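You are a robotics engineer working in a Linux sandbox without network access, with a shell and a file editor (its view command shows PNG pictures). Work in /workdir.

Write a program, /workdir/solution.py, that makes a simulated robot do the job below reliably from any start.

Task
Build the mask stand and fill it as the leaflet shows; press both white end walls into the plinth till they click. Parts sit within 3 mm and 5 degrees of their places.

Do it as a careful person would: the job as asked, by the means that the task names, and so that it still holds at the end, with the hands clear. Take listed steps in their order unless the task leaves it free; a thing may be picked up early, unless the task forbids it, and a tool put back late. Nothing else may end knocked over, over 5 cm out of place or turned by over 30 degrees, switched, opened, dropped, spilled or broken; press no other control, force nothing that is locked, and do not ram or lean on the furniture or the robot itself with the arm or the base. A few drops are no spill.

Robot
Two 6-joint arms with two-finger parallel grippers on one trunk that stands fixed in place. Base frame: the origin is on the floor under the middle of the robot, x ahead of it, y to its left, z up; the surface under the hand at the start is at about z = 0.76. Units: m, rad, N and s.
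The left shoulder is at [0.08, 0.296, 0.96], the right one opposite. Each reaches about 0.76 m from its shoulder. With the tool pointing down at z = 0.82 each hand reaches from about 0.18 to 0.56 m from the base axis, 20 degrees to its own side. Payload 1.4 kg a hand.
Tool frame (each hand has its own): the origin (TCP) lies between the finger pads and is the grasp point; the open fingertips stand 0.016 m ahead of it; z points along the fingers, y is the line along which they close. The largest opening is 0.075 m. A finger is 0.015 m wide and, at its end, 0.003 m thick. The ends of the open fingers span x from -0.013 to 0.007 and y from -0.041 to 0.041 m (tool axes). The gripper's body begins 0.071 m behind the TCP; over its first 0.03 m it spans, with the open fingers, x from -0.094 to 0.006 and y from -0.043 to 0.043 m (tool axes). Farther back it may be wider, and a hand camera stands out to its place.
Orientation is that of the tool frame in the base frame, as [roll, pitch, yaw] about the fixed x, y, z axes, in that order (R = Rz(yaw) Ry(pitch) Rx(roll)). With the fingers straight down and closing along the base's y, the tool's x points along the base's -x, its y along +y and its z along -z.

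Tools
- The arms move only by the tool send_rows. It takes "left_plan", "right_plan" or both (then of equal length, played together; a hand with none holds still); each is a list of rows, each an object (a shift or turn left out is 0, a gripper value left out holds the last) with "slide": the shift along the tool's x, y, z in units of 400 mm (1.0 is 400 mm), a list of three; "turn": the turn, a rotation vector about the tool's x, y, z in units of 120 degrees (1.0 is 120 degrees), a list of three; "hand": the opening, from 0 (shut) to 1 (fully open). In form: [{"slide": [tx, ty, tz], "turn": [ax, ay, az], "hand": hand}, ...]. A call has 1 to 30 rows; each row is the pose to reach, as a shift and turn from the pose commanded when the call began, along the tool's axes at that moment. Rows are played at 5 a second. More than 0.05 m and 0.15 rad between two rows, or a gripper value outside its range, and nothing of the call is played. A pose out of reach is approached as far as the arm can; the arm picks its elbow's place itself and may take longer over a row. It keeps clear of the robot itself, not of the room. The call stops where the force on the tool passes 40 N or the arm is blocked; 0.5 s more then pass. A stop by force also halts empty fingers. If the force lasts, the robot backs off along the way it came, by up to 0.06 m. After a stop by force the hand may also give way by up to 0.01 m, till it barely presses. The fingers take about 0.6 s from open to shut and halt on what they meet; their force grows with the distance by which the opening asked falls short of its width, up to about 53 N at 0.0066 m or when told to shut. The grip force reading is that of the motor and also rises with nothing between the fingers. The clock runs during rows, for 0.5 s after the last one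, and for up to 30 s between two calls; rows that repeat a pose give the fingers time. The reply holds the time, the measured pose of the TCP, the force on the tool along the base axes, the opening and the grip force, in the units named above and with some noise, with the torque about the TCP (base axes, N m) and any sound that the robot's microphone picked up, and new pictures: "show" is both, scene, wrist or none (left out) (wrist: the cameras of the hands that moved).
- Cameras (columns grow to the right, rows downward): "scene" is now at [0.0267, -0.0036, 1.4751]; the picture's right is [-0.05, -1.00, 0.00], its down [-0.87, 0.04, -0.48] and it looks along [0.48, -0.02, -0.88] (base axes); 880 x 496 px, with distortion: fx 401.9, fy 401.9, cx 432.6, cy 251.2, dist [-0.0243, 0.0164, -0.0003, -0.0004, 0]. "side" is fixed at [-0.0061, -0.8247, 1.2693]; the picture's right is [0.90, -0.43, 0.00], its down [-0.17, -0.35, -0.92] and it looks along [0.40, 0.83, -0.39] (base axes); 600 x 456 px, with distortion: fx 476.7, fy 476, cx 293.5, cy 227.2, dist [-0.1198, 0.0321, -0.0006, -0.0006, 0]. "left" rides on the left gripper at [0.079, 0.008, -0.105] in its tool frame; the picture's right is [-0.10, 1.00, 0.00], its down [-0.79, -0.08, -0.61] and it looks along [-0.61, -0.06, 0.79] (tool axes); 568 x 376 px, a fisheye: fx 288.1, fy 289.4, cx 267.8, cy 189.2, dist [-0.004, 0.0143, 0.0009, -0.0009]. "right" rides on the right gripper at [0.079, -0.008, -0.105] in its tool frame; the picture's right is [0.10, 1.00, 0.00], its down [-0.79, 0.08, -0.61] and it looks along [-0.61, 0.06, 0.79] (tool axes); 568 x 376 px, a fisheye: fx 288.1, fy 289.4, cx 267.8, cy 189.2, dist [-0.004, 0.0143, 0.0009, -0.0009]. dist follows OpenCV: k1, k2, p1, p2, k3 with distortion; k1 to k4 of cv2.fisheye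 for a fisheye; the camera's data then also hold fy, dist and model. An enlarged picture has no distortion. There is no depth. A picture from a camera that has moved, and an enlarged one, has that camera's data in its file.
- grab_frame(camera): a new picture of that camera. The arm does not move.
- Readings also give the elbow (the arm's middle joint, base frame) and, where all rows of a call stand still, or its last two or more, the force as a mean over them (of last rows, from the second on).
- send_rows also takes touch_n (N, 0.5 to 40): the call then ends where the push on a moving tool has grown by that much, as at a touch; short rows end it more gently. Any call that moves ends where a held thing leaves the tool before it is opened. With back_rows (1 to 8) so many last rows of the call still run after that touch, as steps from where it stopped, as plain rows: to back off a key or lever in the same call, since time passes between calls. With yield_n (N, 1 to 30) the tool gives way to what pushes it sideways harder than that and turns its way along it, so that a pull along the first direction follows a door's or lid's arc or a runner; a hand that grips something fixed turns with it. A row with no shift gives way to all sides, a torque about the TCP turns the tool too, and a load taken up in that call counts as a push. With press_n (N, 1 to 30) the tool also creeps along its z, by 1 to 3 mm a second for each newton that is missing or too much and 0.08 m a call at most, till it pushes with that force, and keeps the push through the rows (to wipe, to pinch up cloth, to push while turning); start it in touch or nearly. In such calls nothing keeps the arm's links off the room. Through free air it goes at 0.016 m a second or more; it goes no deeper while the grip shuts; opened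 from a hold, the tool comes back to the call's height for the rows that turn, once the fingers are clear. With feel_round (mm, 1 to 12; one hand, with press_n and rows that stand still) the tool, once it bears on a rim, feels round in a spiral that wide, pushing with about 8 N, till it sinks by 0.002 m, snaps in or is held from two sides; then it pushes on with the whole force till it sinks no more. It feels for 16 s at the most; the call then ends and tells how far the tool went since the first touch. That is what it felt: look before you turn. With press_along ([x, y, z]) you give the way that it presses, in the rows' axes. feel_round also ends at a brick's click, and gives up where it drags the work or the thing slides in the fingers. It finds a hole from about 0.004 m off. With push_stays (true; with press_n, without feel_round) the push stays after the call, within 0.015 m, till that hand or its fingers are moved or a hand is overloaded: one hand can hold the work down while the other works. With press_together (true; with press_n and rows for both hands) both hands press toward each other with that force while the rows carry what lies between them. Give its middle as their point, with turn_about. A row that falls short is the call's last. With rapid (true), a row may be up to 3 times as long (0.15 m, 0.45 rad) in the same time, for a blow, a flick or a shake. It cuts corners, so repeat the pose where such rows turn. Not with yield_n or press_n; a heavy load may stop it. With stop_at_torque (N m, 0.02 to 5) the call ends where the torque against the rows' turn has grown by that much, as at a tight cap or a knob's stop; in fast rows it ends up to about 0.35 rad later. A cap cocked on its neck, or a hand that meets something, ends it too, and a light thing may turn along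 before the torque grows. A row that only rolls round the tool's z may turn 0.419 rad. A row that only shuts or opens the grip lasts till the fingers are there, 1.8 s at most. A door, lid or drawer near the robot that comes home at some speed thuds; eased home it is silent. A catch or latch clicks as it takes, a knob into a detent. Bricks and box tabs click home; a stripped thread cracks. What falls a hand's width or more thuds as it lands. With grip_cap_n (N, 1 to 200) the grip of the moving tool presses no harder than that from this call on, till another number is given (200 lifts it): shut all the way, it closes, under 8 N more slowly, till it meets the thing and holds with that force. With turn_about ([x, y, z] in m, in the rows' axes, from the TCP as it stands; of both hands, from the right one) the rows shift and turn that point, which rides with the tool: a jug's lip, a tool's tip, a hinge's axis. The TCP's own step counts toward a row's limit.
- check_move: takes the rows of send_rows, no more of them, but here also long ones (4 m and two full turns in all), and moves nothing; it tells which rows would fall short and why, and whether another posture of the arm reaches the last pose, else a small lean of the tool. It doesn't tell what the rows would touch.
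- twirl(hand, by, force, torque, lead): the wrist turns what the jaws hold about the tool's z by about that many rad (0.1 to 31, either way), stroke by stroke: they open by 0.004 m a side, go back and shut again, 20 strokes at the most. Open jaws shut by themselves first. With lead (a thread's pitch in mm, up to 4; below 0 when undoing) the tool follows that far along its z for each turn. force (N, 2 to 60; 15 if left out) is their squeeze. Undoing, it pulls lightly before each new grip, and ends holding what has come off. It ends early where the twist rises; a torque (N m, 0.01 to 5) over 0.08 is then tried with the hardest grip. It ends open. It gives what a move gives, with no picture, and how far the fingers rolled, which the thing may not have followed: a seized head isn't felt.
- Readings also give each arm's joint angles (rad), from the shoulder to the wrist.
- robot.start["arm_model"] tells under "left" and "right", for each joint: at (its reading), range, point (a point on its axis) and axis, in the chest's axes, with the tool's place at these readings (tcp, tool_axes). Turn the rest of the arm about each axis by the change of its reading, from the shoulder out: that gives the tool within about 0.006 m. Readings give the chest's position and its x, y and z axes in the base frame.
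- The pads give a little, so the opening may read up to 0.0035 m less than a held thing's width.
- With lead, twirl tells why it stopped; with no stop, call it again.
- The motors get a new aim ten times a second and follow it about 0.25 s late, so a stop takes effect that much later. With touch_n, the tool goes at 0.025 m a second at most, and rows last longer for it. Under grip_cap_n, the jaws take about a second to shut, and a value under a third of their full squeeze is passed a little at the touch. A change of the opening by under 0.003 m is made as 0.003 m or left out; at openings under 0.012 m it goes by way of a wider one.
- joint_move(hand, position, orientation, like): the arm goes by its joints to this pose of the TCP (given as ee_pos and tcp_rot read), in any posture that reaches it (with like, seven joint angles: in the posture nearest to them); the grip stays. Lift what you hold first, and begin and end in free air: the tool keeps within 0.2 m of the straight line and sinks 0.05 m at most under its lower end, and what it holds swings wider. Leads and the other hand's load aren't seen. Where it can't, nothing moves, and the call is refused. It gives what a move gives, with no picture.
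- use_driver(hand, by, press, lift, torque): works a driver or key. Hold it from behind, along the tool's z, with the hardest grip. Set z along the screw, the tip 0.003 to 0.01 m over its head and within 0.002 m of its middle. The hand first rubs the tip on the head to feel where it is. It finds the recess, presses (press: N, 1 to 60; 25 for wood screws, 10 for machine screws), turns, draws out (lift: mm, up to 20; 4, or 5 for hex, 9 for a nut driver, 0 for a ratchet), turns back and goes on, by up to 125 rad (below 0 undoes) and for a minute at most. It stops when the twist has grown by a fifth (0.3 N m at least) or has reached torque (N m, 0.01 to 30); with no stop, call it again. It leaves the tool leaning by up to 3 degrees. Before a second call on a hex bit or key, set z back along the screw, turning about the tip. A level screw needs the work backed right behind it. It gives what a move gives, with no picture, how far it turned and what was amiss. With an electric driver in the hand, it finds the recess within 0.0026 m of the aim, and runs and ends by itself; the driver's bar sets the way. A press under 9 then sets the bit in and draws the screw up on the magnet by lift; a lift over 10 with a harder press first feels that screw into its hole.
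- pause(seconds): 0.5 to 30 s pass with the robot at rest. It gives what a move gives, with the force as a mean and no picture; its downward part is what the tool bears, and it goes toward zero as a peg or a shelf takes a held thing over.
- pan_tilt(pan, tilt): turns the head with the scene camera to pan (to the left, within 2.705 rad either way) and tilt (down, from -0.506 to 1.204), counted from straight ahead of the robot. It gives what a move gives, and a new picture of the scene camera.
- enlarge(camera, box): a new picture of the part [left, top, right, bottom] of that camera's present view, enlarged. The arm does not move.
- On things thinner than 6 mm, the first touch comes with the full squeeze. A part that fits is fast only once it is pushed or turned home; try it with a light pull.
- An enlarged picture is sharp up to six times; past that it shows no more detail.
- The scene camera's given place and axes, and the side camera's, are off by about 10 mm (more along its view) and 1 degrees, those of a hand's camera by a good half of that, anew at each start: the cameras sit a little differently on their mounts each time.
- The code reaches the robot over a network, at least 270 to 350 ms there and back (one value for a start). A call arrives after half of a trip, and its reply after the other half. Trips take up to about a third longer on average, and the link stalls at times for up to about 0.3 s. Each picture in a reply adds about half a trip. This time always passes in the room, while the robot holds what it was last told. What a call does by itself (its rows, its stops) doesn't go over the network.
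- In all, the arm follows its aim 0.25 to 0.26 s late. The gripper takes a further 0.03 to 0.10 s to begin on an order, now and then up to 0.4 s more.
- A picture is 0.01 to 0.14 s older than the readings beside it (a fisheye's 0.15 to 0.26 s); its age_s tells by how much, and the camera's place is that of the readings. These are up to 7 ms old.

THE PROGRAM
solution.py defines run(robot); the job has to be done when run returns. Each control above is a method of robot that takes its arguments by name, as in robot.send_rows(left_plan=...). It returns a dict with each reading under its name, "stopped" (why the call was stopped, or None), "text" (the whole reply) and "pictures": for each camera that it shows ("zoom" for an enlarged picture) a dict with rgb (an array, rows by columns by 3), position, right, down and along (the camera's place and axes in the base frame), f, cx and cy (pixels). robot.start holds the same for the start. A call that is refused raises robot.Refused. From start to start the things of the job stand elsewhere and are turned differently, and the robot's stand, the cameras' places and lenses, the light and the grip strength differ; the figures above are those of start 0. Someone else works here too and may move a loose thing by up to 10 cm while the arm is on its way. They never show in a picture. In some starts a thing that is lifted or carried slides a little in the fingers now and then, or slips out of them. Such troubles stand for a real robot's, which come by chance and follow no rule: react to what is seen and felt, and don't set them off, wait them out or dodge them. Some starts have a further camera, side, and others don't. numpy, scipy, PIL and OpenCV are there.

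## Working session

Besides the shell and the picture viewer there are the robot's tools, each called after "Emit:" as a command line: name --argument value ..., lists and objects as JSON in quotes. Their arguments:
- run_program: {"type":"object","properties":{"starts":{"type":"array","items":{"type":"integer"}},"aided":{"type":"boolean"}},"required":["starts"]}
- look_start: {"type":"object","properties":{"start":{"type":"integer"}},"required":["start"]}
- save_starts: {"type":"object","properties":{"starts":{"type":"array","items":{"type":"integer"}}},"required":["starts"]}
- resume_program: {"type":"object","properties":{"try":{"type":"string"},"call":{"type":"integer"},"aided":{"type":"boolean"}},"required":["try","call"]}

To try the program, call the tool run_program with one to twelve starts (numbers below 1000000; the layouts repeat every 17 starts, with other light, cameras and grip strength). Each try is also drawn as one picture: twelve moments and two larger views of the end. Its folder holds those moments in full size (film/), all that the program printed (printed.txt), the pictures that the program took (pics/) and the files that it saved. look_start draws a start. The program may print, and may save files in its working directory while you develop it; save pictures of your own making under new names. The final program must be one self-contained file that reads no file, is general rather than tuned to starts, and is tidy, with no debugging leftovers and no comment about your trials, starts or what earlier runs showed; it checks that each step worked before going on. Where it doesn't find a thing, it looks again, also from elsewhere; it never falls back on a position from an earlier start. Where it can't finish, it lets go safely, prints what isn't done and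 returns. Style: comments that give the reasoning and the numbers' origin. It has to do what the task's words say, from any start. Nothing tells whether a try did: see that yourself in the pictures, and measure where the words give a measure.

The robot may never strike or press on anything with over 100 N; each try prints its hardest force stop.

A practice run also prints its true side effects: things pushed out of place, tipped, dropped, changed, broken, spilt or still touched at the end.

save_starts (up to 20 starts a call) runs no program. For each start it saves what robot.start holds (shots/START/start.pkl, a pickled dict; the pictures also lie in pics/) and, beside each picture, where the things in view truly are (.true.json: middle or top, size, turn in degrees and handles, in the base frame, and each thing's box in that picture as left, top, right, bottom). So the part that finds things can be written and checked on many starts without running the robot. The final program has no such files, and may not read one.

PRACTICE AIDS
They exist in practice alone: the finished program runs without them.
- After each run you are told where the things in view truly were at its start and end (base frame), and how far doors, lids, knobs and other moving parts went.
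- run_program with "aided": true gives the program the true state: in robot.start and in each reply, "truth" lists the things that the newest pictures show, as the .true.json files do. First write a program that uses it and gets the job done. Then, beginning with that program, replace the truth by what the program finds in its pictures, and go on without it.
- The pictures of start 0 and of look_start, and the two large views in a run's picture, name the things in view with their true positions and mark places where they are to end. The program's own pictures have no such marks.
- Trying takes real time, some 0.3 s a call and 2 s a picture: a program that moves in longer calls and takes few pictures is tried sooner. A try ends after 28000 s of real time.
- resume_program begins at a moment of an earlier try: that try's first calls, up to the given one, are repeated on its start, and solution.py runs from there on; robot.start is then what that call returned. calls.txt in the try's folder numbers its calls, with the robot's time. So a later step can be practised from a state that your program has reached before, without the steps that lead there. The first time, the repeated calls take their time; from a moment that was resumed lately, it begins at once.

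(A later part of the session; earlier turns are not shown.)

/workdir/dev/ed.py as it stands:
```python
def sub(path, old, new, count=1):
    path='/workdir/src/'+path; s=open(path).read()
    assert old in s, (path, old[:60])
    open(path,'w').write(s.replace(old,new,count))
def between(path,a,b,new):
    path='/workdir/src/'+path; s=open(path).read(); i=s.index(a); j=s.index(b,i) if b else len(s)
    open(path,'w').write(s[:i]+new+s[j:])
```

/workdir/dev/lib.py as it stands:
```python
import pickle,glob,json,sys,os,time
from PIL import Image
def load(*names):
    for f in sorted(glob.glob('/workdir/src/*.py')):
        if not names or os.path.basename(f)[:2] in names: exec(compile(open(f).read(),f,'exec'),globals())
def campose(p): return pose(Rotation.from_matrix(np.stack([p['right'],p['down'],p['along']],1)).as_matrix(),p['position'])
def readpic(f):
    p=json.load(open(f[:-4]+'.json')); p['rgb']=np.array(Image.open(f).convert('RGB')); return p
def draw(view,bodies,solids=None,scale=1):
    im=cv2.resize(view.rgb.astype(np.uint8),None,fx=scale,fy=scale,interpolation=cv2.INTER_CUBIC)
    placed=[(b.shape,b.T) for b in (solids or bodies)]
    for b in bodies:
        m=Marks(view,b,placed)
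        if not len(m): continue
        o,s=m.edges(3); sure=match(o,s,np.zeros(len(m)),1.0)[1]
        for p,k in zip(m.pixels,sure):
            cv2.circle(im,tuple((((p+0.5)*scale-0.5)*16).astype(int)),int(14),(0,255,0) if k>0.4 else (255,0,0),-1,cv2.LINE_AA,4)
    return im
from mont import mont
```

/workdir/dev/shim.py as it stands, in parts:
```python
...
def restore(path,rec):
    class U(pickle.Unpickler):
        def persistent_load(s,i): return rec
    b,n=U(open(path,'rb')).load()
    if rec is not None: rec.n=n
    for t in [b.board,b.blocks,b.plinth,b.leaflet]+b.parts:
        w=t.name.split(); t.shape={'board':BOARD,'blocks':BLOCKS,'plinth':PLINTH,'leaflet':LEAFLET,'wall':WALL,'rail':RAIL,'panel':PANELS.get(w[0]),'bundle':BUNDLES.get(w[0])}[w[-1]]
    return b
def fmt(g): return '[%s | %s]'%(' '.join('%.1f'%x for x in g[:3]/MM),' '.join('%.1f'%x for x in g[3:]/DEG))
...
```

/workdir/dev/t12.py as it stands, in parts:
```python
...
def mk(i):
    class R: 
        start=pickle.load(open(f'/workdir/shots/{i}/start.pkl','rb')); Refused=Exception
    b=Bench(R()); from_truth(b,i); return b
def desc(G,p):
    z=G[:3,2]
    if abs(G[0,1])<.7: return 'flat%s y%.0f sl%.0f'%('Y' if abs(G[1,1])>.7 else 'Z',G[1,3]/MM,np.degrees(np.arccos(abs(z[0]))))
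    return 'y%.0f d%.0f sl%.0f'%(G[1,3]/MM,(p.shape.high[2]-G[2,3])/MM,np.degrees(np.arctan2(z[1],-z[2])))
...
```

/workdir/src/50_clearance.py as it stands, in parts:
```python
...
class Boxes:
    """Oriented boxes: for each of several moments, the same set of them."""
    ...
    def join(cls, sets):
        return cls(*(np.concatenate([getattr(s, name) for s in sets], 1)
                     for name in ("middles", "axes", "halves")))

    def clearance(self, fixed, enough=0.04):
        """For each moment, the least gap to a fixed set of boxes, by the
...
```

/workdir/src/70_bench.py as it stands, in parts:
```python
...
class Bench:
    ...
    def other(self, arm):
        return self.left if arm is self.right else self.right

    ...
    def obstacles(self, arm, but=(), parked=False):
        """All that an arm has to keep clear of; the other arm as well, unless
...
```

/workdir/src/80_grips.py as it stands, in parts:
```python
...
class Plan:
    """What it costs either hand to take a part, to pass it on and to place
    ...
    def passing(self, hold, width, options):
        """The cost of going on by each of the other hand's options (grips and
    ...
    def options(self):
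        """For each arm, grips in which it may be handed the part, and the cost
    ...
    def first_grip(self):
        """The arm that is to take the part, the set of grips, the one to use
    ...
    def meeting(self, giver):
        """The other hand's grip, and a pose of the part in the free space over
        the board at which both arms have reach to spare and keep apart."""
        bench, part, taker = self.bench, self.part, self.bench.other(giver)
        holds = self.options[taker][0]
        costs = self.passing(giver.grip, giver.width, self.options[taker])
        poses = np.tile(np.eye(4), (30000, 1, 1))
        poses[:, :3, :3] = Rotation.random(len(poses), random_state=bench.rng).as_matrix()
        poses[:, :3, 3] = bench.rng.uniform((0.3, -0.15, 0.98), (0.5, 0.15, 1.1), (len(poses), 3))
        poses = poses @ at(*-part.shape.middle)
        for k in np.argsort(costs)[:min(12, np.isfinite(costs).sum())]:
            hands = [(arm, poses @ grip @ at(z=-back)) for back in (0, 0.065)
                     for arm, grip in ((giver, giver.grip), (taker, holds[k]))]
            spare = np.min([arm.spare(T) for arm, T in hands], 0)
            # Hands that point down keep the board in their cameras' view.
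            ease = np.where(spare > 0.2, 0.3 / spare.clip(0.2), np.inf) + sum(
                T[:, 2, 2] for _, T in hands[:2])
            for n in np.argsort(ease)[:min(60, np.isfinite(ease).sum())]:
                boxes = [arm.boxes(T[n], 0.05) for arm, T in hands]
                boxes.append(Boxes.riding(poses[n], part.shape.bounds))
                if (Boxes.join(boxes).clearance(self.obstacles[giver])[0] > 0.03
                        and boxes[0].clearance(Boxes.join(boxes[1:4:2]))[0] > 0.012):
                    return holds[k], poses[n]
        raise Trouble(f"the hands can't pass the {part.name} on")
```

```bash
cd /workdir/dev; cat > t22.py <<'E'
from t12 import *
i=int(sys.argv[1]); b=mk(i)
for p in b.parts:
    if p.name==sys.argv[2]: break
    p.T=b.plinth.T@p.place
t=time.time(); pl=Plan(b,p); arm,grips,hold,lean=pl.first_grip(); print(arm.side,desc(hold,p),lean,time.time()-t); print(hold)
arm.grip,arm.width=hold,grips.width; taker=b.other(arm)
holds=pl.options[taker][0]; costs=pl.passing(arm.grip,arm.width,pl.options[taker])
poses=np.tile(np.eye(4),(30000,1,1)); poses[:,:3,:3]=Rotation.random(len(poses),random_state=b.rng).as_matrix()
poses[:,:3,3]=b.rng.uniform((0.3,-0.15,0.98),(0.5,0.15,1.1),(len(poses),3)); poses=poses@at(*-p.shape.middle)
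for k in np.argsort(costs)[:16]:
    hands=[(a,poses@g@at(z=-back)) for back in (0,.065) for a,g in ((arm,arm.grip),(taker,holds[k]))]
    spare=np.min([a.spare(T) for a,T in hands],0)
    ok=np.flatnonzero(spare>.2)[:300]; c=[]
    for n in ok:
        boxes=[a.boxes(T[n],.05) for a,T in hands]
        c.append([Boxes.join(boxes).clearance(pl.obstacles[arm])[0],boxes[0].clearance(Boxes.join(boxes[1:4:2]))[0]])
    c=np.array(c).reshape(-1,2)
    print(k,desc(holds[k],p),holds[k][:3,0].round(1),'%.1f'%costs[k],(spare>.2).sum(),(c[:,0]>.03).sum(),(c[:,1]>.012).sum(),((c[:,0]>.03)&(c[:,1]>.012)).sum())
E
OMP_NUM_THREADS=1 python3 t22.py 11 'yellow bundle'
```

```text
plan yellow bundle 7.8
left y-35 d12 sl0 12 15.563552141189575
[[-0.   -1.    0.    0.  ]
 [-1.    0.    0.   -0.04]
 [ 0.    0.   -1.    0.07]
 [ 0.    0.    0.    1.  ]]
61 y35 d22 sl-60 [-0.  -0.5  0.9] 6.7 262 159 19 13
49 y35 d12 sl-60 [-0.  -0.5  0.9] 6.7 252 149 11 5
0 y-35 d12 sl-60 [-0.   0.5 -0.9] inf 524 176 0 0
1 y-35 d12 sl-40 [-0.   0.8 -0.6] inf 441 128 0 0
4 y-35 d12 sl0 [-0.  1.  0.] inf 150 34 0 0
5 y-35 d12 sl0 [-0. -1.  0.] inf 236 109 0 0
2 y-35 d12 sl-20 [-0.   0.9 -0.3] inf 302 87 0 0
3 y-35 d12 sl-20 [-0.  -0.9  0.3] inf 249 116 0 0
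8 y-35 d12 sl40 [-0.   0.8  0.6] inf 13 7 0 0
9 y-35 d12 sl40 [-0.  -0.8 -0.6] inf 201 78 0 0
10 y-35 d12 sl60 [-0.   0.5  0.9] inf 30 17 0 0
11 y-35 d12 sl60 [-0.  -0.5 -0.9] inf 221 99 0 0
12 y-35 d22 sl-60 [-0.   0.5 -0.9] inf 533 183 0 0
13 y-35 d22 sl-40 [-0.   0.8 -0.6] inf 456 141 0 0
6 y-35 d12 sl20 [-0.   0.9  0.3] inf 53 9 0 0
7 y-35 d12 sl20 [-0.  -0.9 -0.3] inf 241 94 0 0
```

```bash
cd /workdir/dev; python3 - <<'E'
from ed import *
sub('80_grips.py','[:min(60, np.isfinite(ease).sum())]','[:min(400, np.isfinite(ease).sum())]')
E
cat flow.py; cat ../solution.py; cat ev.sh; cat seg.sh; cat build.py; python3 -c "
for l in (3,4,6,9,11,8,10): print(l, 51+l)"
```

```text
import sys; sys.path.insert(0,'/workdir/dev')
import shim; from shim import *
def run(robot): full(robot)
import sys; sys.path.insert(0,'/workdir/dev')
import shim; from shim import *
def run(robot): full(robot)
#!/bin/bash
# events of a run, on one line
for r in "$@"; do echo "--- $r"; grep -v "\] look\|^cand\|checkpoint\|^touch" /workdir/runs/$r/log.txt | python3 -c "
import sys,re
o=[]
for l in sys.stdin:
    l=' '.join(l.split())
    v=[float(x) for x in re.findall(r'-?\d[\d.]*',l)]
    if l.startswith(('dip','in ')): l='%s%.0f'%(l[0],min(v[2],v[5]) if l[0]=='d' else max(v[2],v[5]))
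    if l.startswith('stage'): l='s%.0f/%.0f'%((v[4]+v[7])/2,v[1])
    if l.startswith('centre'): l='c(%.1f %.1f %.0f)'%((v[0]+v[3])/2,v[1],max(v[2],v[5]))
    if l.startswith('seat'): l='S(%.2f: %.1f %.1f %.1f|%.1f)'%(*v[1:5],max(map(abs,v[5:])))
    l=l.replace('heard: ','').replace('; the commanded pose is now the measured one','').replace('== t=','\n ').replace(\"'\",'')
    if 'trouble' in l and 'was stopped' in l: continue
    o.append(l)
print(' '.join(o))" | cut -c1-${W:-400}; done
#!/bin/bash
# seg.sh run first_time lines : compact log from the step that began at that time
sed -n "/^== t=$2 /,\$p" /workdir/runs/$1/log.txt | grep -v "^cand\|checkpoint" | sed -E 's/ sd\[[^]]*\]//; s/ [0-9.]+s$//; s/ all:[0-9]+\/[0-9.]+//; s/([0-9]\.[0-9][0-9])[0-9]+/\1/g; s/  +/ /g; s/ look//' | cut -c1-150 | head -${3:-20}
"""python3 dev/build.py [out]: one file from src; lines that are bare debug prints are dropped"""
import glob,re,sys
s=''.join(open(f).read() for f in sorted(glob.glob('/workdir/src/*.py')))
s=re.sub(r'(?m)^ *print\("[a-z]+", .*\n','',s)
open(sys.argv[1] if len(sys.argv)>1 else '/workdir/solution.py','w').write(s)
print(len(s.split('\n')),'lines')
3 54
4 55
6 57
9 60
11 62
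8 59
10 61
```

Emit:
run_program --starts '[54,55,57,60,62,59]'

```text
start 54: the program ran to its end; ended at 1150 s after 464 calls; force stops 0; side effects: none; picture: runs/027_start54/film.png
truly, at the start (base frame, m): green panel middle [0.3, 0.267, 0.794], turned -90.0 degrees; orange panel middle [0.355, 0.267, 0.8], turned -90.0 degrees; blue panel middle [0.41, 0.267, 0.806], turned -90.0 degrees; yellow mask bundle middle [0.495, 0.056, 0.813], turned 75.0 degrees; blue mask bundle middle [0.558, 0.324, 0.817], turned -98.0 degrees; header rail middle [0.606, -0.063, 0.766], turned 85.0 degrees; grooved end wall middle [0.355, -0.16, 0.836], turned -90.0 degrees; grooved end wall middle [0.355, -0.245, 0.836], turned -90.0 degrees; mask stand plinth middle [0.375, 0.02, 0.782], turned -90.0 degrees; grey parts board middle [0.415, 0.03, 0.773], turned -90.0 degrees; wet wipe pack middle [0.334, 0.538, 0.785], turned -40.0 degrees; travel wipe sachet middle [0.353, 0.588, 0.815], turned -78.0 degrees; wet wipe pack middle [0.502, 0.559, 0.836], turned -7.0 degrees; wet wipe pack middle [0.414, 0.609, 0.785], turned -37.0 degrees
truly, at the end (base frame, m): green panel middle [0.327, 0.02, 0.816], turned -91.0 degrees; orange panel middle [0.375, 0.019, 0.822], turned -91.0 degrees; blue panel middle [0.421, 0.019, 0.828], turned -91.0 degrees; yellow mask bundle middle [0.35, 0.02, 0.835], turned 89.0 degrees; blue mask bundle middle [0.399, 0.019, 0.839], turned 89.0 degrees; header rail middle [0.375, 0.02, 0.911], turned 89.0 degrees; grooved end wall middle [0.373, -0.078, 0.844], turned -90.0 degrees; grooved end wall middle [0.375, 0.118, 0.844], turned -91.0 degrees; travel wipe sachet middle [0.353, 0.588, 0.815], turned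 -78.0 degrees; wet wipe pack middle [0.334, 0.538, 0.785], turned -40.0 degrees; wet wipe pack middle [0.414, 0.609, 0.785], turned -37.0 degrees; wet wipe pack middle [0.502, 0.559, 0.836], turned -7.0 degrees; travel wipe sachet middle [0.283, 0.716, 0.766], turned -126.0 degrees; travel wipe sachet middle [0.303, 0.747, 0.778], turned -114.0 degrees; wet wipe pack middle [0.497, 0.698, 0.834], turned -165.0 degrees; kitchen scale tare button middle [0.554, -0.505, 0.779], slid to -0.0 (shut 0.0, open 0.002)
truly, parts that move: kitchen scale tare button slides from 0 (shut) to 2 (open) mm: -0 at the start, -0 to -0 on the way, -0 at the end
# end t=1150 real=1512 calls=464

start 55: the program ran to its end; ended at 391 s after 129 calls; force stops 0; side effects: none; picture: runs/027_start55/film.png
truly, at the start (base frame, m): green panel middle [0.4, 0.267, 0.794], turned -90.0 degrees; orange panel middle [0.455, 0.267, 0.8], turned -90.0 degrees; blue panel middle [0.51, 0.267, 0.806], turned -90.0 degrees; yellow mask bundle middle [0.573, 0.265, 0.813], turned -90.0 degrees; blue mask bundle middle [0.653, 0.167, 0.817], turned 68.0 degrees; header rail middle [0.361, -0.144, 0.793], turned 91.0 degrees; grooved end wall middle [0.455, -0.16, 0.836], turned -90.0 degrees; grooved end wall middle [0.455, -0.245, 0.836], turned -90.0 degrees; mask stand plinth middle [0.475, 0.02, 0.782], turned -90.0 degrees; grey parts board middle [0.515, 0.03, 0.773], turned -90.0 degrees; wet wipe pack middle [0.434, 0.538, 0.785], turned -40.0 degrees; travel wipe sachet middle [0.453, 0.588, 0.815], turned -78.0 degrees; kitchen scale tare button middle [0.654, -0.505, 0.779], slid to -0.0 (shut 0.0, open 0.002)
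truly, at the end (base frame, m): green panel middle [0.4, 0.267, 0.794], turned -90.0 degrees; orange panel middle [0.455, 0.267, 0.8], turned -90.0 degrees; blue panel middle [0.51, 0.267, 0.806], turned -90.0 degrees; yellow mask bundle middle [0.573, 0.265, 0.813], turned -90.0 degrees; blue mask bundle middle [0.653, 0.167, 0.817], turned 68.0 degrees; header rail middle [0.361, -0.144, 0.793], turned 91.0 degrees; grooved end wall middle [0.455, -0.16, 0.836], turned -90.0 degrees; grooved end wall middle [0.463, -0.245, 0.836], turned -91.0 degrees; wet wipe pack middle [0.434, 0.538, 0.785], turned -40.0 degrees; travel wipe sachet middle [0.453, 0.588, 0.815], turned -78.0 degrees; wet wipe pack middle [0.514, 0.609, 0.785], turned -37.0 degrees; travel wipe sachet middle [0.383, 0.716, 0.766], turned -126.0 degrees; travel wipe sachet middle [0.403, 0.747, 0.778], turned -114.0 degrees; wet wipe pack middle [0.602, 0.559, 0.836], turned -7.0 degrees; wet wipe pack middle [0.597, 0.698, 0.834], turned -165.0 degrees; kitchen scale tare button middle [0.654, -0.505, 0.779], slid to -0.0 (shut 0.0, open 0.002)
truly, parts that move: kitchen scale tare button slides from 0 (shut) to 2 (open) mm: -0 at the start, -0 to -0 on the way, -0 at the end
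Not finished: the right arm can't reach that far.
Not done: the left wall is not in its place.
Not done: the right wall is not in its place.
Not done: the blue panel is not in its place.
Not done: the orange panel is not in its place.
Not done: the green panel is not in its place.
Not done: the yellow bundle is not in its place.
Not done: the blue bundle is not in its place.
Not done: the header rail is not in its place.
Not done: not both walls were heard to click and stay so.
# end t=391 real=558 calls=129

start 57: the program ran to its end; ended at 1603 s after 619 calls; force stops 1, the hardest at 41 N; side effects: none; picture: runs/027_start57/film.png
truly, at the start (base frame, m): green panel middle [0.35, 0.217, 0.794], turned -90.0 degrees; orange panel middle [0.405, 0.217, 0.8], turned -90.0 degrees; blue panel middle [0.46, 0.218, 0.806], turned -90.0 degrees; yellow mask bundle middle [0.527, 0.175, 0.813], turned 85.0 degrees; blue mask bundle middle [0.587, 0.215, 0.817], turned -90.0 degrees; header rail middle [0.553, -0.051, 0.793], turned -86.0 degrees; grooved end wall middle [0.405, -0.21, 0.836], turned -90.0 degrees; grooved end wall middle [0.405, -0.295, 0.836], turned -90.0 degrees; mask stand plinth middle [0.425, -0.03, 0.782], turned -90.0 degrees; grey parts board middle [0.465, -0.02, 0.773], turned -90.0 degrees; wet wipe pack middle [0.384, 0.488, 0.785], turned -40.0 degrees; travel wipe sachet middle [0.403, 0.538, 0.815], turned -78.0 degrees; wet wipe pack middle [0.552, 0.509, 0.836], turned -7.0 degrees; wet wipe pack middle [0.464, 0.559, 0.785], turned -37.0 degrees
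truly, at the end (base frame, m): green panel middle [0.376, -0.03, 0.816], turned -90.0 degrees; orange panel middle [0.423, -0.03, 0.822], turned -90.0 degrees; blue panel middle [0.471, -0.03, 0.828], turned -90.0 degrees; yellow mask bundle middle [0.401, -0.029, 0.835], turned 90.0 degrees; blue mask bundle middle [0.447, -0.03, 0.839], turned -90.0 degrees; header rail middle [0.423, -0.03, 0.911], turned -90.0 degrees; grooved end wall middle [0.424, 0.068, 0.844], turned -90.0 degrees; grooved end wall middle [0.423, -0.128, 0.844], turned -90.0 degrees; travel wipe sachet middle [0.403, 0.538, 0.815], turned -78.0 degrees; wet wipe pack middle [0.384, 0.488, 0.785], turned -40.0 degrees; travel wipe sachet middle [0.333, 0.666, 0.766], turned -126.0 degrees; wet wipe pack middle [0.464, 0.559, 0.785], turned -37.0 degrees; travel wipe sachet middle [0.353, 0.697, 0.778], turned -114.0 degrees; wet wipe pack middle [0.552, 0.509, 0.836], turned -7.0 degrees; wet wipe pack middle [0.547, 0.648, 0.834], turned -165.0 degrees; wet wipe pack middle [0.514, 0.656, 0.785], turned -33.0 degrees
truly, parts that move: kitchen scale tare button slides from 0 (shut) to 2 (open) mm: -0 at the start, -0 to -0 on the way, -0 at the end
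# end t=1603 real=2153 calls=619

start 60: the program ran to its end; ended at 348 s after 125 calls; force stops 0; side effects: none; picture: runs/027_start60/film.png
truly, at the start (base frame, m): green panel middle [0.35, 0.117, 0.794], turned -90.0 degrees; orange panel middle [0.405, 0.117, 0.8], turned -90.0 degrees; blue panel middle [0.46, 0.117, 0.806], turned -90.0 degrees; yellow mask bundle middle [0.603, -0.12, 0.813], turned 92.0 degrees; blue mask bundle middle [0.612, 0.089, 0.817], turned 71.0 degrees; header rail middle [0.541, -0.28, 0.793], turned -94.0 degrees; grooved end wall middle [0.405, -0.31, 0.836], turned -90.0 degrees; grooved end wall middle [0.405, -0.395, 0.836], turned -90.0 degrees; travel wipe sachet middle [0.403, 0.438, 0.815], turned -78.0 degrees; wet wipe pack middle [0.384, 0.388, 0.785], turned -40.0 degrees; mask stand plinth middle [0.425, -0.13, 0.782], turned -90.0 degrees; travel wipe sachet middle [0.333, 0.566, 0.766], turned -126.0 degrees; travel wipe sachet middle [0.353, 0.597, 0.778], turned -114.0 degrees; wet wipe pack middle [0.464, 0.459, 0.785], turned -37.0 degrees; grey parts board middle [0.465, -0.12, 0.773], turned -90.0 degrees; wet wipe pack middle [0.552, 0.409, 0.836], turned -7.0 degrees
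truly, at the end (base frame, m): green panel middle [0.35, 0.117, 0.794], turned -90.0 degrees; orange panel middle [0.405, 0.117, 0.8], turned -90.0 degrees; blue panel middle [0.46, 0.118, 0.806], turned -90.0 degrees; yellow mask bundle middle [0.603, -0.12, 0.813], turned 92.0 degrees; blue mask bundle middle [0.612, 0.089, 0.817], turned 71.0 degrees; header rail middle [0.541, -0.28, 0.793], turned -94.0 degrees; grooved end wall middle [0.425, -0.228, 0.844], turned -90.0 degrees; grooved end wall middle [0.425, -0.032, 0.844], turned -90.0 degrees; travel wipe sachet middle [0.403, 0.438, 0.815], turned -78.0 degrees; wet wipe pack middle [0.384, 0.388, 0.785], turned -40.0 degrees; travel wipe sachet middle [0.333, 0.566, 0.766], turned -126.0 degrees; travel wipe sachet middle [0.353, 0.597, 0.778], turned -114.0 degrees; wet wipe pack middle [0.464, 0.459, 0.785], turned -37.0 degrees; wet wipe pack middle [0.552, 0.409, 0.836], turned -7.0 degrees; wet wipe pack middle [0.547, 0.548, 0.834], turned -165.0 degrees; wet wipe pack middle [0.514, 0.556, 0.785], turned -33.0 degrees
Not finished: the left arm finds no clear way.
Not done: the blue panel is not in its place.
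Not done: the orange panel is not in its place.
Not done: the green panel is not in its place.
Not done: the yellow bundle is not in its place.
Not done: the blue bundle is not in its place.
Not done: the header rail is not in its place.
# end t=348 real=506 calls=125

start 62: the program ran to its end; ended at 702 s after 244 calls; force stops 0; side effects: none; picture: runs/027_start62/film.png
truly, at the start (base frame, m): green panel middle [0.4, 0.168, 0.794], turned -90.0 degrees; orange panel middle [0.455, 0.168, 0.8], turned -90.0 degrees; blue panel middle [0.51, 0.168, 0.806], turned -90.0 degrees; yellow mask bundle middle [0.576, 0.219, 0.813], turned 97.0 degrees; blue mask bundle middle [0.637, 0.165, 0.817], turned -90.0 degrees; header rail middle [0.698, -0.184, 0.773], turned 106.0 degrees; grooved end wall middle [0.455, -0.26, 0.836], turned -90.0 degrees; grooved end wall middle [0.455, -0.345, 0.836], turned -90.0 degrees; mask stand plinth middle [0.475, -0.08, 0.782], turned -90.0 degrees; grey parts board middle [0.515, -0.07, 0.773], turned -90.0 degrees; wet wipe pack middle [0.434, 0.438, 0.785], turned -40.0 degrees; travel wipe sachet middle [0.453, 0.488, 0.815], turned -78.0 degrees
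truly, at the end (base frame, m): green panel middle [0.428, -0.081, 0.816], turned -90.0 degrees; orange panel middle [0.474, -0.08, 0.822], turned -90.0 degrees; blue panel middle [0.51, 0.168, 0.806], turned -90.0 degrees; yellow mask bundle middle [0.576, 0.219, 0.813], turned 97.0 degrees; blue mask bundle middle [0.637, 0.165, 0.817], turned -90.0 degrees; header rail middle [0.698, -0.184, 0.773], turned 106.0 degrees; grooved end wall middle [0.475, -0.178, 0.844], turned -90.0 degrees; grooved end wall middle [0.474, 0.018, 0.844], turned -90.0 degrees; travel wipe sachet middle [0.453, 0.488, 0.815], turned -78.0 degrees; wet wipe pack middle [0.434, 0.438, 0.785], turned -40.0 degrees; travel wipe sachet middle [0.383, 0.616, 0.766], turned -126.0 degrees; travel wipe sachet middle [0.403, 0.647, 0.778], turned -114.0 degrees; wet wipe pack middle [0.514, 0.509, 0.785], turned -37.0 degrees; wet wipe pack middle [0.602, 0.459, 0.836], turned -7.0 degrees; wet wipe pack middle [0.597, 0.598, 0.834], turned -165.0 degrees; wet wipe pack middle [0.564, 0.606, 0.785], turned -33.0 degrees
truly, parts that move: kitchen scale tare button slides from 0 (shut) to 2 (open) mm: -0 at the start, -0 to -0 on the way, -0 at the end
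Not finished: no hand can take the blue panel to its place.
Not done: the blue panel is not in its place.
Not done: the yellow bundle is not in its place.
Not done: the blue bundle is not in its place.
Not done: the header rail is not in its place.
Not done: not both walls were heard to click and stay so.
# end t=702 real=973 calls=244

start 59: the program ran to its end; ended at 1528 s after 607 calls; force stops 0; side effects: none; picture: runs/027_start59/film.png
truly, at the start (base frame, m): green panel middle [0.35, 0.167, 0.794], turned -90.0 degrees; orange panel middle [0.405, 0.167, 0.8], turned -90.0 degrees; blue panel middle [0.46, 0.167, 0.806], turned -90.0 degrees; yellow mask bundle middle [0.54, 0.211, 0.813], turned -91.0 degrees; blue mask bundle middle [0.609, 0.068, 0.817], turned -106.0 degrees; header rail middle [0.653, -0.268, 0.766], turned 87.0 degrees; grooved end wall middle [0.405, -0.26, 0.836], turned -90.0 degrees; grooved end wall middle [0.405, -0.345, 0.836], turned -90.0 degrees; mask stand plinth middle [0.425, -0.08, 0.782], turned -90.0 degrees; grey parts board middle [0.465, -0.07, 0.773], turned -90.0 degrees; wet wipe pack middle [0.384, 0.438, 0.785], turned -40.0 degrees; travel wipe sachet middle [0.403, 0.488, 0.815], turned -78.0 degrees; wet wipe pack middle [0.552, 0.459, 0.836], turned -7.0 degrees
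truly, at the end (base frame, m): green panel middle [0.378, -0.08, 0.816], turned -90.0 degrees; orange panel middle [0.425, -0.081, 0.822], turned -90.0 degrees; blue panel middle [0.473, -0.08, 0.828], turned -90.0 degrees; yellow mask bundle middle [0.403, -0.08, 0.835], turned -90.0 degrees; blue mask bundle middle [0.453, -0.081, 0.839], turned -90.0 degrees; header rail middle [0.653, -0.268, 0.766], turned 87.0 degrees; grooved end wall middle [0.426, 0.018, 0.844], turned -90.0 degrees; grooved end wall middle [0.425, -0.178, 0.844], turned -90.0 degrees; travel wipe sachet middle [0.403, 0.488, 0.815], turned -78.0 degrees; wet wipe pack middle [0.384, 0.438, 0.785], turned -40.0 degrees; travel wipe sachet middle [0.333, 0.616, 0.766], turned -126.0 degrees; travel wipe sachet middle [0.353, 0.647, 0.778], turned -114.0 degrees; wet wipe pack middle [0.464, 0.509, 0.785], turned -37.0 degrees; wet wipe pack middle [0.552, 0.459, 0.836], turned -7.0 degrees; wet wipe pack middle [0.547, 0.598, 0.834], turned -165.0 degrees; wet wipe pack middle [0.514, 0.606, 0.785], turned -33.0 degrees
truly, parts that move: kitchen scale tare button slides from 0 (shut) to 2 (open) mm: -0 at the start, -0 to -0 on the way, -0 at the end
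Not finished: the blue bundle does not sit in its place.
Not done: the blue bundle is not in its place.
Not done: the header rail is not in its place.
# end t=1528 real=1983 calls=607
```

```bash
cd /workdir; W=330 dev/ev.sh 027_start55 027_start60 027_start62
```

```text
--- 027_start55

 60 [left wall] plan left wall 2.1 d-0 d-2 d-1 d-0 d1 d-1 d2 d-0 d-3 i1 trouble the left wall does not go in 
 328 [left wall] trouble the right arm cant reach that far 
 336 [left wall] trouble the right arm cant reach that far 
 344 [left wall] trouble the right arm cant reach that far 
 352 [left wall] trouble the right arm cant reach that far 
 358 [left wall] trouble the right arm cant reach that far Not finished: the right arm cant reach that far. Not done: the left wall is not in its place. Not done: the right wall is not in its place. Not done: the blue panel is not in its place. Not done: the orange panel is not in its place. Not done: the green panel is not in i
--- 027_start60

 58 [left wall] plan left wall 1.0 d-6 i-8 s3/0 [45] snap click 20 S(0.99: 1.3 0.3 0.1|0.4) 
 156 [right wall] plan right wall 0.8 d-5 i-8 s3/0 [83] snap click 28 S(0.92: 0.7 -0.2 -0.2|0.3) 
 244 [blue panel] plan blue panel 3.5 handover left [0.38 0.05 0.98] [-0.35 -0.26 0.9 ] [ 0. -70. 58.] trouble the left arm finds no clear way 
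 294 [blue panel] trouble the left arm finds no clear way 
 300 [blue panel] trouble the left arm finds no clear way 
 306 [blue panel] trouble the left arm finds no clear way 
 312 [blue panel] trouble the left arm finds no clear way 
 318 [blue panel] trouble the left arm finds no clear way Not finished: the left arm finds no clear way. Not done: the blue panel is not in its place. Not done: the orange panel is not in its place. Not done: the green panel is not in its place. Not done: the yellow bundle is not in its place. Not done: the blue bundle is not in
--- 027_start62

 66 [left wall] plan left wall 1.2 d-5 i-7 s5/2 [49] snap click 28 S(0.89: 0.1 0.0 0.6|0.3) 
 173 [right wall] plan right wall 1.0 d-5 i-9 [84] snap click 36 S(0.94: 0.4 -0.2 0.2|0.2) 
 258 [blue panel] plan blue panel inf trouble no hand can take the blue panel to its place 
 280 [blue panel] plan orange panel 3.5 [118] pop d-5 [119] snap i-6 [122] pop s74/2 s48/4 s20/3 s-1/5 S(0.98: 0.1 -0.0 -1.4|0.6) 
 394 [blue panel] plan green panel 2.0 handover left [ 0.48 -0.03 1.01] [-0.57 0.32 0.76] [ 0. -70. 34.] handover right [ 0.43 -0.09 0.97] [-0.34 0.3 0.89] [ 0. 30. 34.] d-9 i-13 s78/2 s51/4 s25/5 s-1/6 S(0.98: 0.3 0.0 -0.6|0.7) 
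 603 [blue panel] plan blue panel inf trouble no hand can take the blue panel to its place 
 624 [blue panel] plan blue panel inf trouble no hand can take the blue panel to its place 
 643 [blue panel] plan blue panel inf trouble no hand can take the blue panel to its place 
 663 [blue panel] plan blue panel inf trouble no hand can take the blue panel to its place 
 682 [blue panel] plan blue panel inf trouble no hand can take the blue panel to its place Not finished: no hand can take the blue panel to its place. Not done: the blue panel is not in its place. Not done: the yellow bundle is not in its place. Not done: the blue bundle is not in its place. Not done: the header rail is not in i
```

```bash
cd /workdir; W=420 dev/ev.sh 027_start59 027_start57 027_start54
```

```text
--- 027_start59

 68 [left wall] plan left wall 1.1 d-6 i-4 s2/0 [50] snap click 28 S(0.85: 1.2 0.1 -0.2|0.3) 
 178 [right wall] plan right wall 0.9 d-6 i-6 s5/2 s2/2 [90] snap click 28 S(0.90: 0.7 -0.5 -0.6|0.3) 
 270 [blue panel] plan blue panel 2.9 [120] pop d-7 i-10 s76/0 s54/6 s26/6 s0/6 S(0.97: 0.7 0.0 -0.0|0.2) 
 381 [orange panel] plan orange panel 1.5 d-6 i-8 s67/0 s46/6 s18/6 s2/7 s4/9 s5/13 trouble the orange panel jams 
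 496 [orange panel] d-9 i-15 s55/0 s35/7 s4/3 s1/4 S(0.99: -0.1 -8.7 -5.0|0.2) 
 588 [green panel] plan green panel 1.3 d-9 i-13 s70/0 s47/4 s18/2 s0/5 S(0.98: -0.3 0.0 0.1|0.2) again left wall None [295] snap again right wall 20 
 760 [yellow bundle] plan yellow bundle 2.2 d-12 i-11 s18/0 s-0/0 S(0.92: 0.0 -1.0 -0.4|0.1) S(0.95: -0.3 0.3 0.1|0.3) S(0.92: 1.3 -0.4 -0.6|0.3) 
 876 [blue bundle] plan blue bundle 4.1 d-3 i-5 s86/5 s57/3 s25/2 s7/5 s2/4 S(0.86: -0.7 1.6 -0.2|0.1) S(0.88: 1.1 0.5 -0.2|0.2) S(0.85: 1.8 0.1 -0.1|0.2) S(0.86: 1.8 0.8 -0.1|0.2) S(0.93: 4.2 -1.1 -0.9|0.2) trouble the blue bundle does not sit in its place 
 1071 [blue bundle] plan blue bundle 2.9 S(0.83: -0.9 0.7 -0.2|0.2) S(0.82: 1.1 1.7 -0.2|0.3) S(0.84: 2.4 -0.3 -0.2|0.4) S(0.84: 1.2 0.7 -0.2|0.4) S(0.85: 3.5 -0.5 -0.1|0.9) trouble the blue bundle does not sit in its place 
 1185 [blue bundle] plan blue bundle 2.9 S(0.83: 0.2 1.3 -0.2|0.3) S(0.82: 0.1 1.0 -0.2|0.3) S(0.84: 2.9 0.2 -0.5|0.4) trouble the blue bundle does not sit in its place 
 1263 [blue bundle] plan blue bundle 2.9 S(0.89: 1.6 1.2 -0.2|0.6) S(0.85: 2.0 1.2 -0.2|0.3) S(0.83: 0.1 0.4 -0.2|0.3) S(0.90: 3.5 -0.8 -0.4|0.8) trouble the blue bundle does not sit in its place 
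 1355 [blue bundle] plan blue bundle 2.9 S(0.83: 0.5 0.0 -0.2|0.6) S(0.90: 3.3 -1.4 -0.3|1.3) trouble the blue bundle does not sit in its place 
 1410 [blue bundle] plan blue bundle 2.9 S(0.87: 0.7 1.8 -0.2|0.6) S(0.85: 0.9 1.8 -0.2|0.4) S(0.88: 1.8 1.1 -0.1|0.4) S(0.82: 1.3 2.0 -0.2|0.3) S(0.90: 3.8 -1.6 -0.1|1.0) trouble the blue bundle does not sit in its place Not finished: the blue bundle does not sit in its place. Not done: the blue bundle is not in its place. Not done: the header rail is not in its place. # end t=1528 real=1983 calls=607
--- 027_start57

 66 [left wall] plan left wall 1.3 d-2 i1 d-1 d-5 i1 d-0 d-6 i2 d-2 i-9 s6/2 s2/1 [104] stopped in row 5 (right hand): the arm was blocked blocked 36 [2.3, 2.0, 6.3] click None S(0.92: -0.4 1.0 2.4|1.1) trouble the left wall does not sit in its place 
 332 [left wall] plan right wall 0.9 d-3 i-8 s2/0 [153] stopped in row 5 (right hand): the arm was blocked blocked 44 [1.1, -0.2, 0.5] click None S(0.95: 0.5 -1.1 -0.9|0.9) 
 441 [left wall] plan left wall 1.0 [176] snap click 28 S(0.82: -0.1 0.3 0.1|0.7) [192] stopped in row 5 (left hand): the arm was blocked (hand on something outside) blocked 28 [0.6, 0.0, 1.6] again right wall None [207] snap [207] stopped in row 5 (right hand): the force on the tool passed its limit at 41 N (the readings are from after the stop) blocked 44 [-2.7, 0.3, 5.3] again right wall 44 
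 554 [blue panel] plan blue panel 1.9 d-1 [242] pop [243] snap d-1 d-7 i-12 s68/0 s42/2 s21/6 s5/11 s3/13 S(0.96: 0.1 0.3 0.6|1.0) 
 720 [orange panel] plan orange panel 1.4 d-6 i-8 s71/1 [307] pop s43/2 s17/3 s1/4 S(0.98: -0.1 0.0 -0.2|0.5) 
 836 [green panel] plan green panel 1.3 d-7 i-7 s85/4 s59/6 s27/2 s0/2 S(0.98: 0.1 0.0 0.3|1.2) [373] snap again left wall 28 [387] stopped in row 5 (right hand): the arm was blocked (hand on something outside) blocked 44 [0.3, -0.7, 1.9] again right wall None 
 1002 [yellow bundle] plan yellow bundle 1.9 d-8 i-9 s25/0 s0/0 S(0.92: 0.3 -1.6 -0.3|0.3) S(0.92: -0.4 -3.2 -0.3|0.2) S(0.91: 1.7 -0.8 -0.3|0.3) S(0.90: 0.4 0.4 -0.3|0.3) S(0.92: 1.4 -0.0 -0.6|0.3) 
 1160 [blue bundle] plan blue bundle 6.8 handover left [0.35 0.03 0.95] [-0.42 -0.11 0.9 ] [ 0. -45. 93.] d-10 i-12 s72/0 s47/3 s17/1 s5/4 s-0/1 S(0.87: -0.5 1.7 0.0|0.3) S(0.85: 0.9 1.8 -0.2|0.2) S(0.82: -0.6 1.7 -0.2|0.2) S(0.83: 2.4 1.9 -0.2|0.3) S(0.87: 0.6 0.1 -0.2|0.2) 
 1432 [header rail] plan header rail 2.0 [570] pop, pop d-2 d-3 i-6 s3/3 s1/4 S(1.00: 0.7 -0.4 0.5|1.0) [602] snap again left wall 28 [615] snap again right wall 28 # end t=1603 real=2153 calls=619
--- 027_start54

 66 [left wall] plan left wall 1.4 [32] stopped in row 6 (right hand): the held thing left the tool 
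 113 [left wall] plan right wall 0.9 d-1 d-5 i-9 [70] snap click 28 S(0.87: 0.7 -0.5 -0.1|0.2) 
 213 [left wall] plan left wall 1.3 d-5 i-12 [105] snap click 20 S(0.97: -0.3 0.9 0.7|0.2) 
 304 [blue panel] plan blue panel 1.5 d-5 i-10 s81/3 s52/2 s26/4 s1/4 S(0.98: 0.3 0.1 -0.4|0.2) 
 408 [orange panel] plan orange panel 1.2 d-7 i-10 s70/2 s44/4 s15/3 s0/3 S(0.98: 0.3 -0.0 -0.1|0.2) 
 506 [green panel] plan green panel 1.3 [226] pop d-4 [227] snap i-2 [230] snap d-4 i-5 [240] pop s85/2 [243] pop s58/3 s28/1 s-5/2 S(0.97: 0.4 0.0 0.1|0.6) again left wall None [276] snap again right wall 20 
 682 [yellow bundle] plan yellow bundle 1.7 d-6 i-6 s30/3 s3/3 S(0.94: 0.3 -0.2 -0.4|0.2) S(0.93: -0.5 -0.1 -0.6|0.1) 
 799 [blue bundle] plan blue bundle 2.3 d-11 i-13 s71/0 s44/2 s22/7 s1/5 S(0.90: 2.5 -1.2 -0.3|0.2) S(0.86: -0.2 -0.7 -0.2|0.1) S(0.94: 1.4 -0.4 -0.5|0.1) 
 933 [header rail] plan header rail 5.0 floor [ 6.14 -3.44 11.09] handover left [ 0.31 -0.01 0.99] [ 0.21 -0.89 0.4 ] [ 0. 0. 32.] [424] pop [425] pop d-4 i-7 s1/1 S(0.94: 0.8 0.1 0.6|0.6) [448] snap again left wall 20 [460] snap again right wall 20 # end t=1150 real=1512 calls=464
```

```bash
cd /workdir; dev/seg.sh 027_start55 60 45
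```

```text
== t=60 ['left wall']
plan left wall 2.1
 [18] r d[-2.1 1.1 -2.0 | -0.2 0.2 0.2] leftwal:769/0.92 
 [20] r d[-0.1 0.4 0.3 | 0.1 -0.2 -0.3] leftwal:556/0.85 
 [26] r d[-0.6 -1.3 -0.7 | 0.2 -0.2 0.2] leftwal:774/0.90 grip[-0.6 4.2 -1.1 | -0.7 0.3 0.3]
 [30] r d[4.2 -2.3 -3.6 | -0.7 0.9 0.3] plinth:134/0.91 leftwal:395/0.93 grip[-4.0 -2.8 -0.2 | 0.9 0.0 -5.2]
 [33] r d[1.4 -0.4 -0.7 | 0.1 0.1 -0.1] plinth:145/0.94 leftwal:383/0.95 grip[1.2 -3.7 -1.7 | 2.4 0.5 0.6]
dip [ 2.51 -6.66 8.42 2.08 -6.98 -0.03]
 [41] r d[-1.1 0.6 0.1 | -0.1 -0.1 0.0] plinth:160/0.92 leftwal:399/0.94 grip[-0.0 0.1 0.5 | -0.0 -0.1 0.0]
dip [-0.27 -9. 7.16 0.25 -9.37 -1.85]
 [49] r d[0.2 0.2 0.0 | -0.2 0.1 0.1] plinth:156/0.97 leftwal:400/0.93 grip[-0.1 -0.2 0.0 | -0.1 -0.0 -0.0]
dip [ 4.84 -9.78 9.12 4.97 -10.2 -0.62]
 [58] r d[0.3 -0.7 1.2 | 0.1 0.0 0.0] plinth:154/0.95 leftwal:394/0.93 grip[-0.1 -0.0 0.0 | -0.1 -0.0 -0.1]
dip [ 6.4 -9.39 9.8 6.54 -9.83 -0.11]
 [63] r d[0.6 0.0 -1.5 | 0.1 -0.1 -0.3] plinth:153/0.88 leftwal:398/0.92 grip[0.0 -0.1 -0.7 | -0.1 0.0 0.0]
dip [-1.34 -7.25 9.3 -0.71 -7.57 0.84]
 [69] r d[-0.6 0.6 0.3 | 0.0 -0.2 0.1] plinth:147/0.90 leftwal:396/0.93 grip[0.0 0.0 0.6 | -0.1 -0.0 0.0]
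dip [-0.58 -6.37 7.44 -0.62 -6.69 -1.04]
 [77] r d[0.1 -0.3 -0.1 | -0.0 0.1 0.0] plinth:120/0.95 leftwal:395/0.91 grip[-0.5 0.1 3.5 | -3.1 -0.6 -0.3]
dip [ 4.6 -9.38 11.08 4.42 -9.78 1.57]
 [83] r d[0.6 -0.0 -0.3 | 0.1 0.0 -0.0] plinth:149/0.97 leftwal:375/0.92 grip[-0.3 4.1 2.8 | -1.0 -0.0 0.4]
dip [ 5.87 -8.99 8.9 6.14 -9.36 -0.15]
 [92] r d[0.0 0.1 -0.1 | 0.0 0.0 -0.0] plinth:129/0.96 leftwal:368/0.94 grip[0.0 0.3 1.9 | -1.8 0.1 0.0]
dip [-0.29 -7.15 6.2 -0.37 -7.52 -2.8 ]
 [100] r d[0.4 -0.4 0.6 | -0.0 -0.1 -0.1] plinth:137/0.93 leftwal:376/0.93 grip[0.1 0.1 0.6 | -0.5 0.0 0.0]
in [ 3.9 -3.41 0.94 4.17 -3.42 -0.49]
trouble the left wall does not go in
== t=328 ['left wall']
trouble the right arm can't reach that far
== t=336 ['left wall']
trouble the right arm can't reach that far
== t=344 ['left wall']
trouble the right arm can't reach that far
== t=352 ['left wall']
trouble the right arm can't reach that far
== t=358 ['left wall']
trouble the right arm can't reach that far
Not finished: the right arm can't reach that far.
Not done: the left wall is not in its place.
Not done: the right wall is not in its place.
Not done: the blue panel is not in its place.
Not done: the orange panel is not in its place.
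Not done: the green panel is not in its place.
Not done: the yellow bundle is not in its place.
Not done: the blue bundle is not in its place.
```

View /workdir/runs/027_start55/film.png

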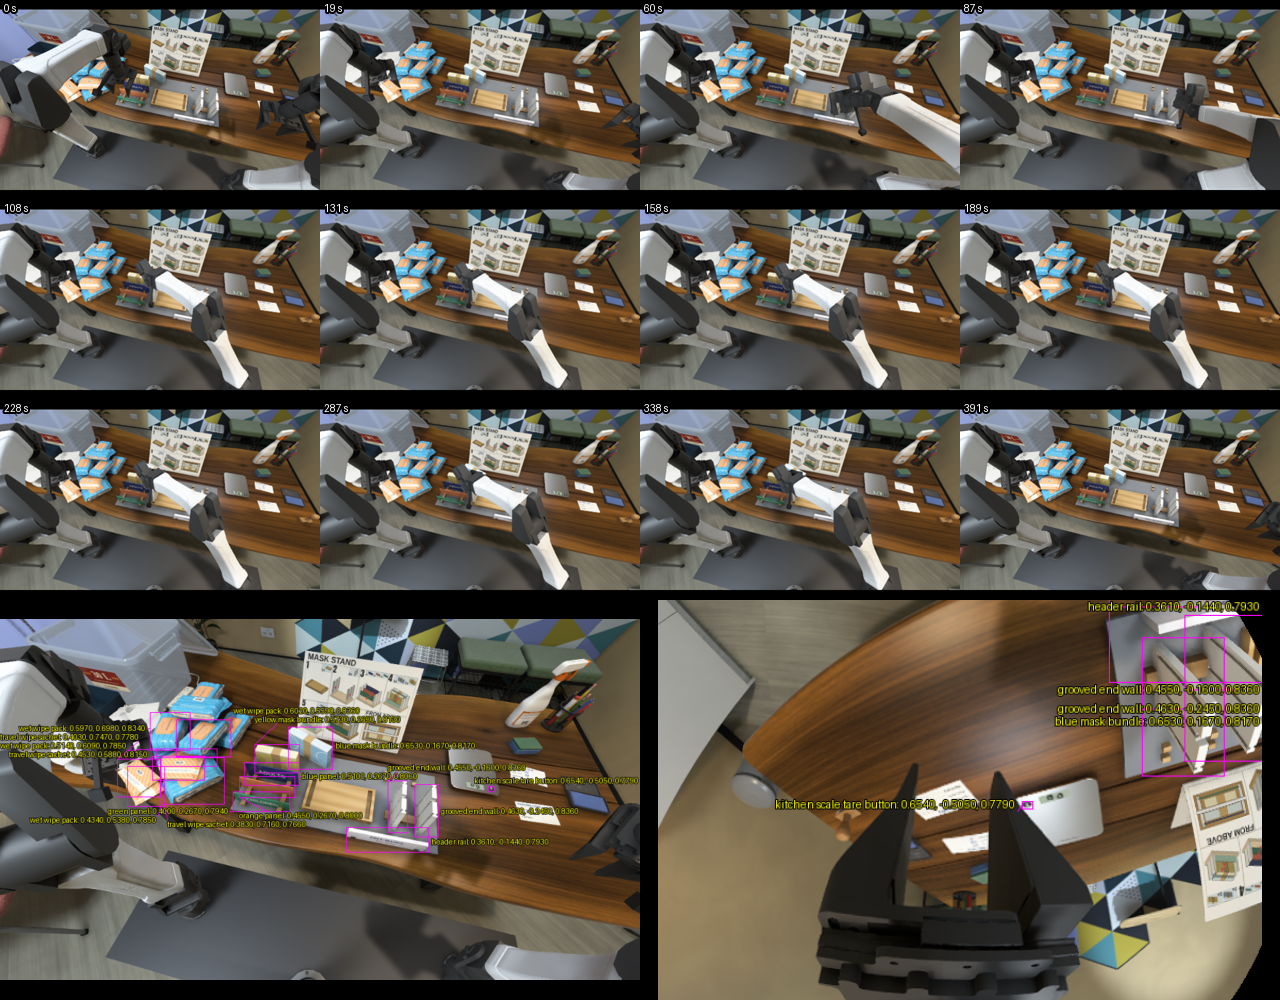

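```bash
cd /workdir; ls runs/027_start55 | head -50 | tr '\n' ' '; sed -n '30,60p' runs/027_start55/calls.txt | cut -c1-200; cd dev; cat > t23.py <<'E'
from shim import *
import glob
for f in sorted(glob.glob('/workdir/runs/%s/cp_*.pkl'%sys.argv[1]))[int(sys.argv[2]):int(sys.argv[3])]:
    b=restore(f,None)
    for a in b.arms:
        print(f[-10:],a.side,'q',a.q,'sag',a.sag*1000,'spare %.2f'%a.chain.spare(a.q[None])[0],'cal base',fmt(gap(np.eye(4),a.calibration.base)),'off',a.calibration.offsets/DEG,'tool',fmt(gap(np.eye(4),a.calibration.tool)), a.load and a.load.name)
        if a.load: print(a.grip)
print(b.right.chain.limits.T)
E
python3 t23.py 027_start55 1 2
```

```text
calls.txt cp_013.pkl cp_105.pkl cp_109.pkl cp_113.pkl cp_117.pkl cp_120.pkl film film.png log.txt o009.jpg o013.jpg o018.jpg o020.jpg o026.jpg o030.jpg o033.jpg o041.jpg o049.jpg o058.jpg o063.jpg o069.jpg o077.jpg o083.jpg o092.jpg o100.jpg pics printed.txt solution.py 30 108.8 s enlarge
31 115.5 s send_rows
32 115.8 s enlarge
33 116.5 s enlarge
34 121.2 s send_rows
35 124.6 s send_rows
36 128.0 s send_rows
37 131.4 s send_rows
38 135.0 s send_rows
39 138.6 s send_rows
40 138.9 s enlarge
41 139.6 s enlarge
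42 143.6 s send_rows
43 146.8 s send_rows
44 150.5 s send_rows
45 154.1 s send_rows
46 158.1 s send_rows
47 162.0 s send_rows
48 162.3 s enlarge
49 163.0 s enlarge
50 167.3 s send_rows
51 170.8 s send_rows
52 174.2 s send_rows
53 177.6 s send_rows
54 181.2 s send_rows
55 185.2 s send_rows
56 189.0 s send_rows
57 189.3 s enlarge
58 190.0 s enlarge
59 194.6 s send_rows
60 198.8 s send_rows
cp_105.pkl left q [-0.68 -0.05  1.67  1.29  1.58 -0.01] sag [-0.29 -1.36 -1.31  0.79 -1.22  0.7 ] spare 0.25 cal base [-1.6 1.6 0.1 | -0.0 -0.0 -0.2] off [ 0.29 -0.29 -0.23 -0.76 -0.92 -2.04] tool [0.0 0.0 -0.1 | 0.5 -0.5 0.5] None
cp_105.pkl right q [0.97 0.88 1.02 0.57 2.41 0.69] sag [  0.7  -13.53  -1.54 -12.88   9.27   2.19] spare 0.57 cal base [1.7 -2.7 0.9 | -0.2 -0.1 -1.0] off [-1.06  0.15  0.39  0.45 -1.53  3.17] tool [1.1 0.1 -1.2 | -0.1 -1.0 0.7] left wall
[[ 0.04  1.   -0.06 -0.  ]
 [ 0.58 -0.07 -0.81  0.  ]
 [-0.81 -0.   -0.58  0.12]
 [ 0.    0.    0.    1.  ]]
[[-2.58 -1.54  0.03 -1.54  0.03 -2.06]
 [ 3.02  2.06  3.05  1.54  3.11  2.06]]
```

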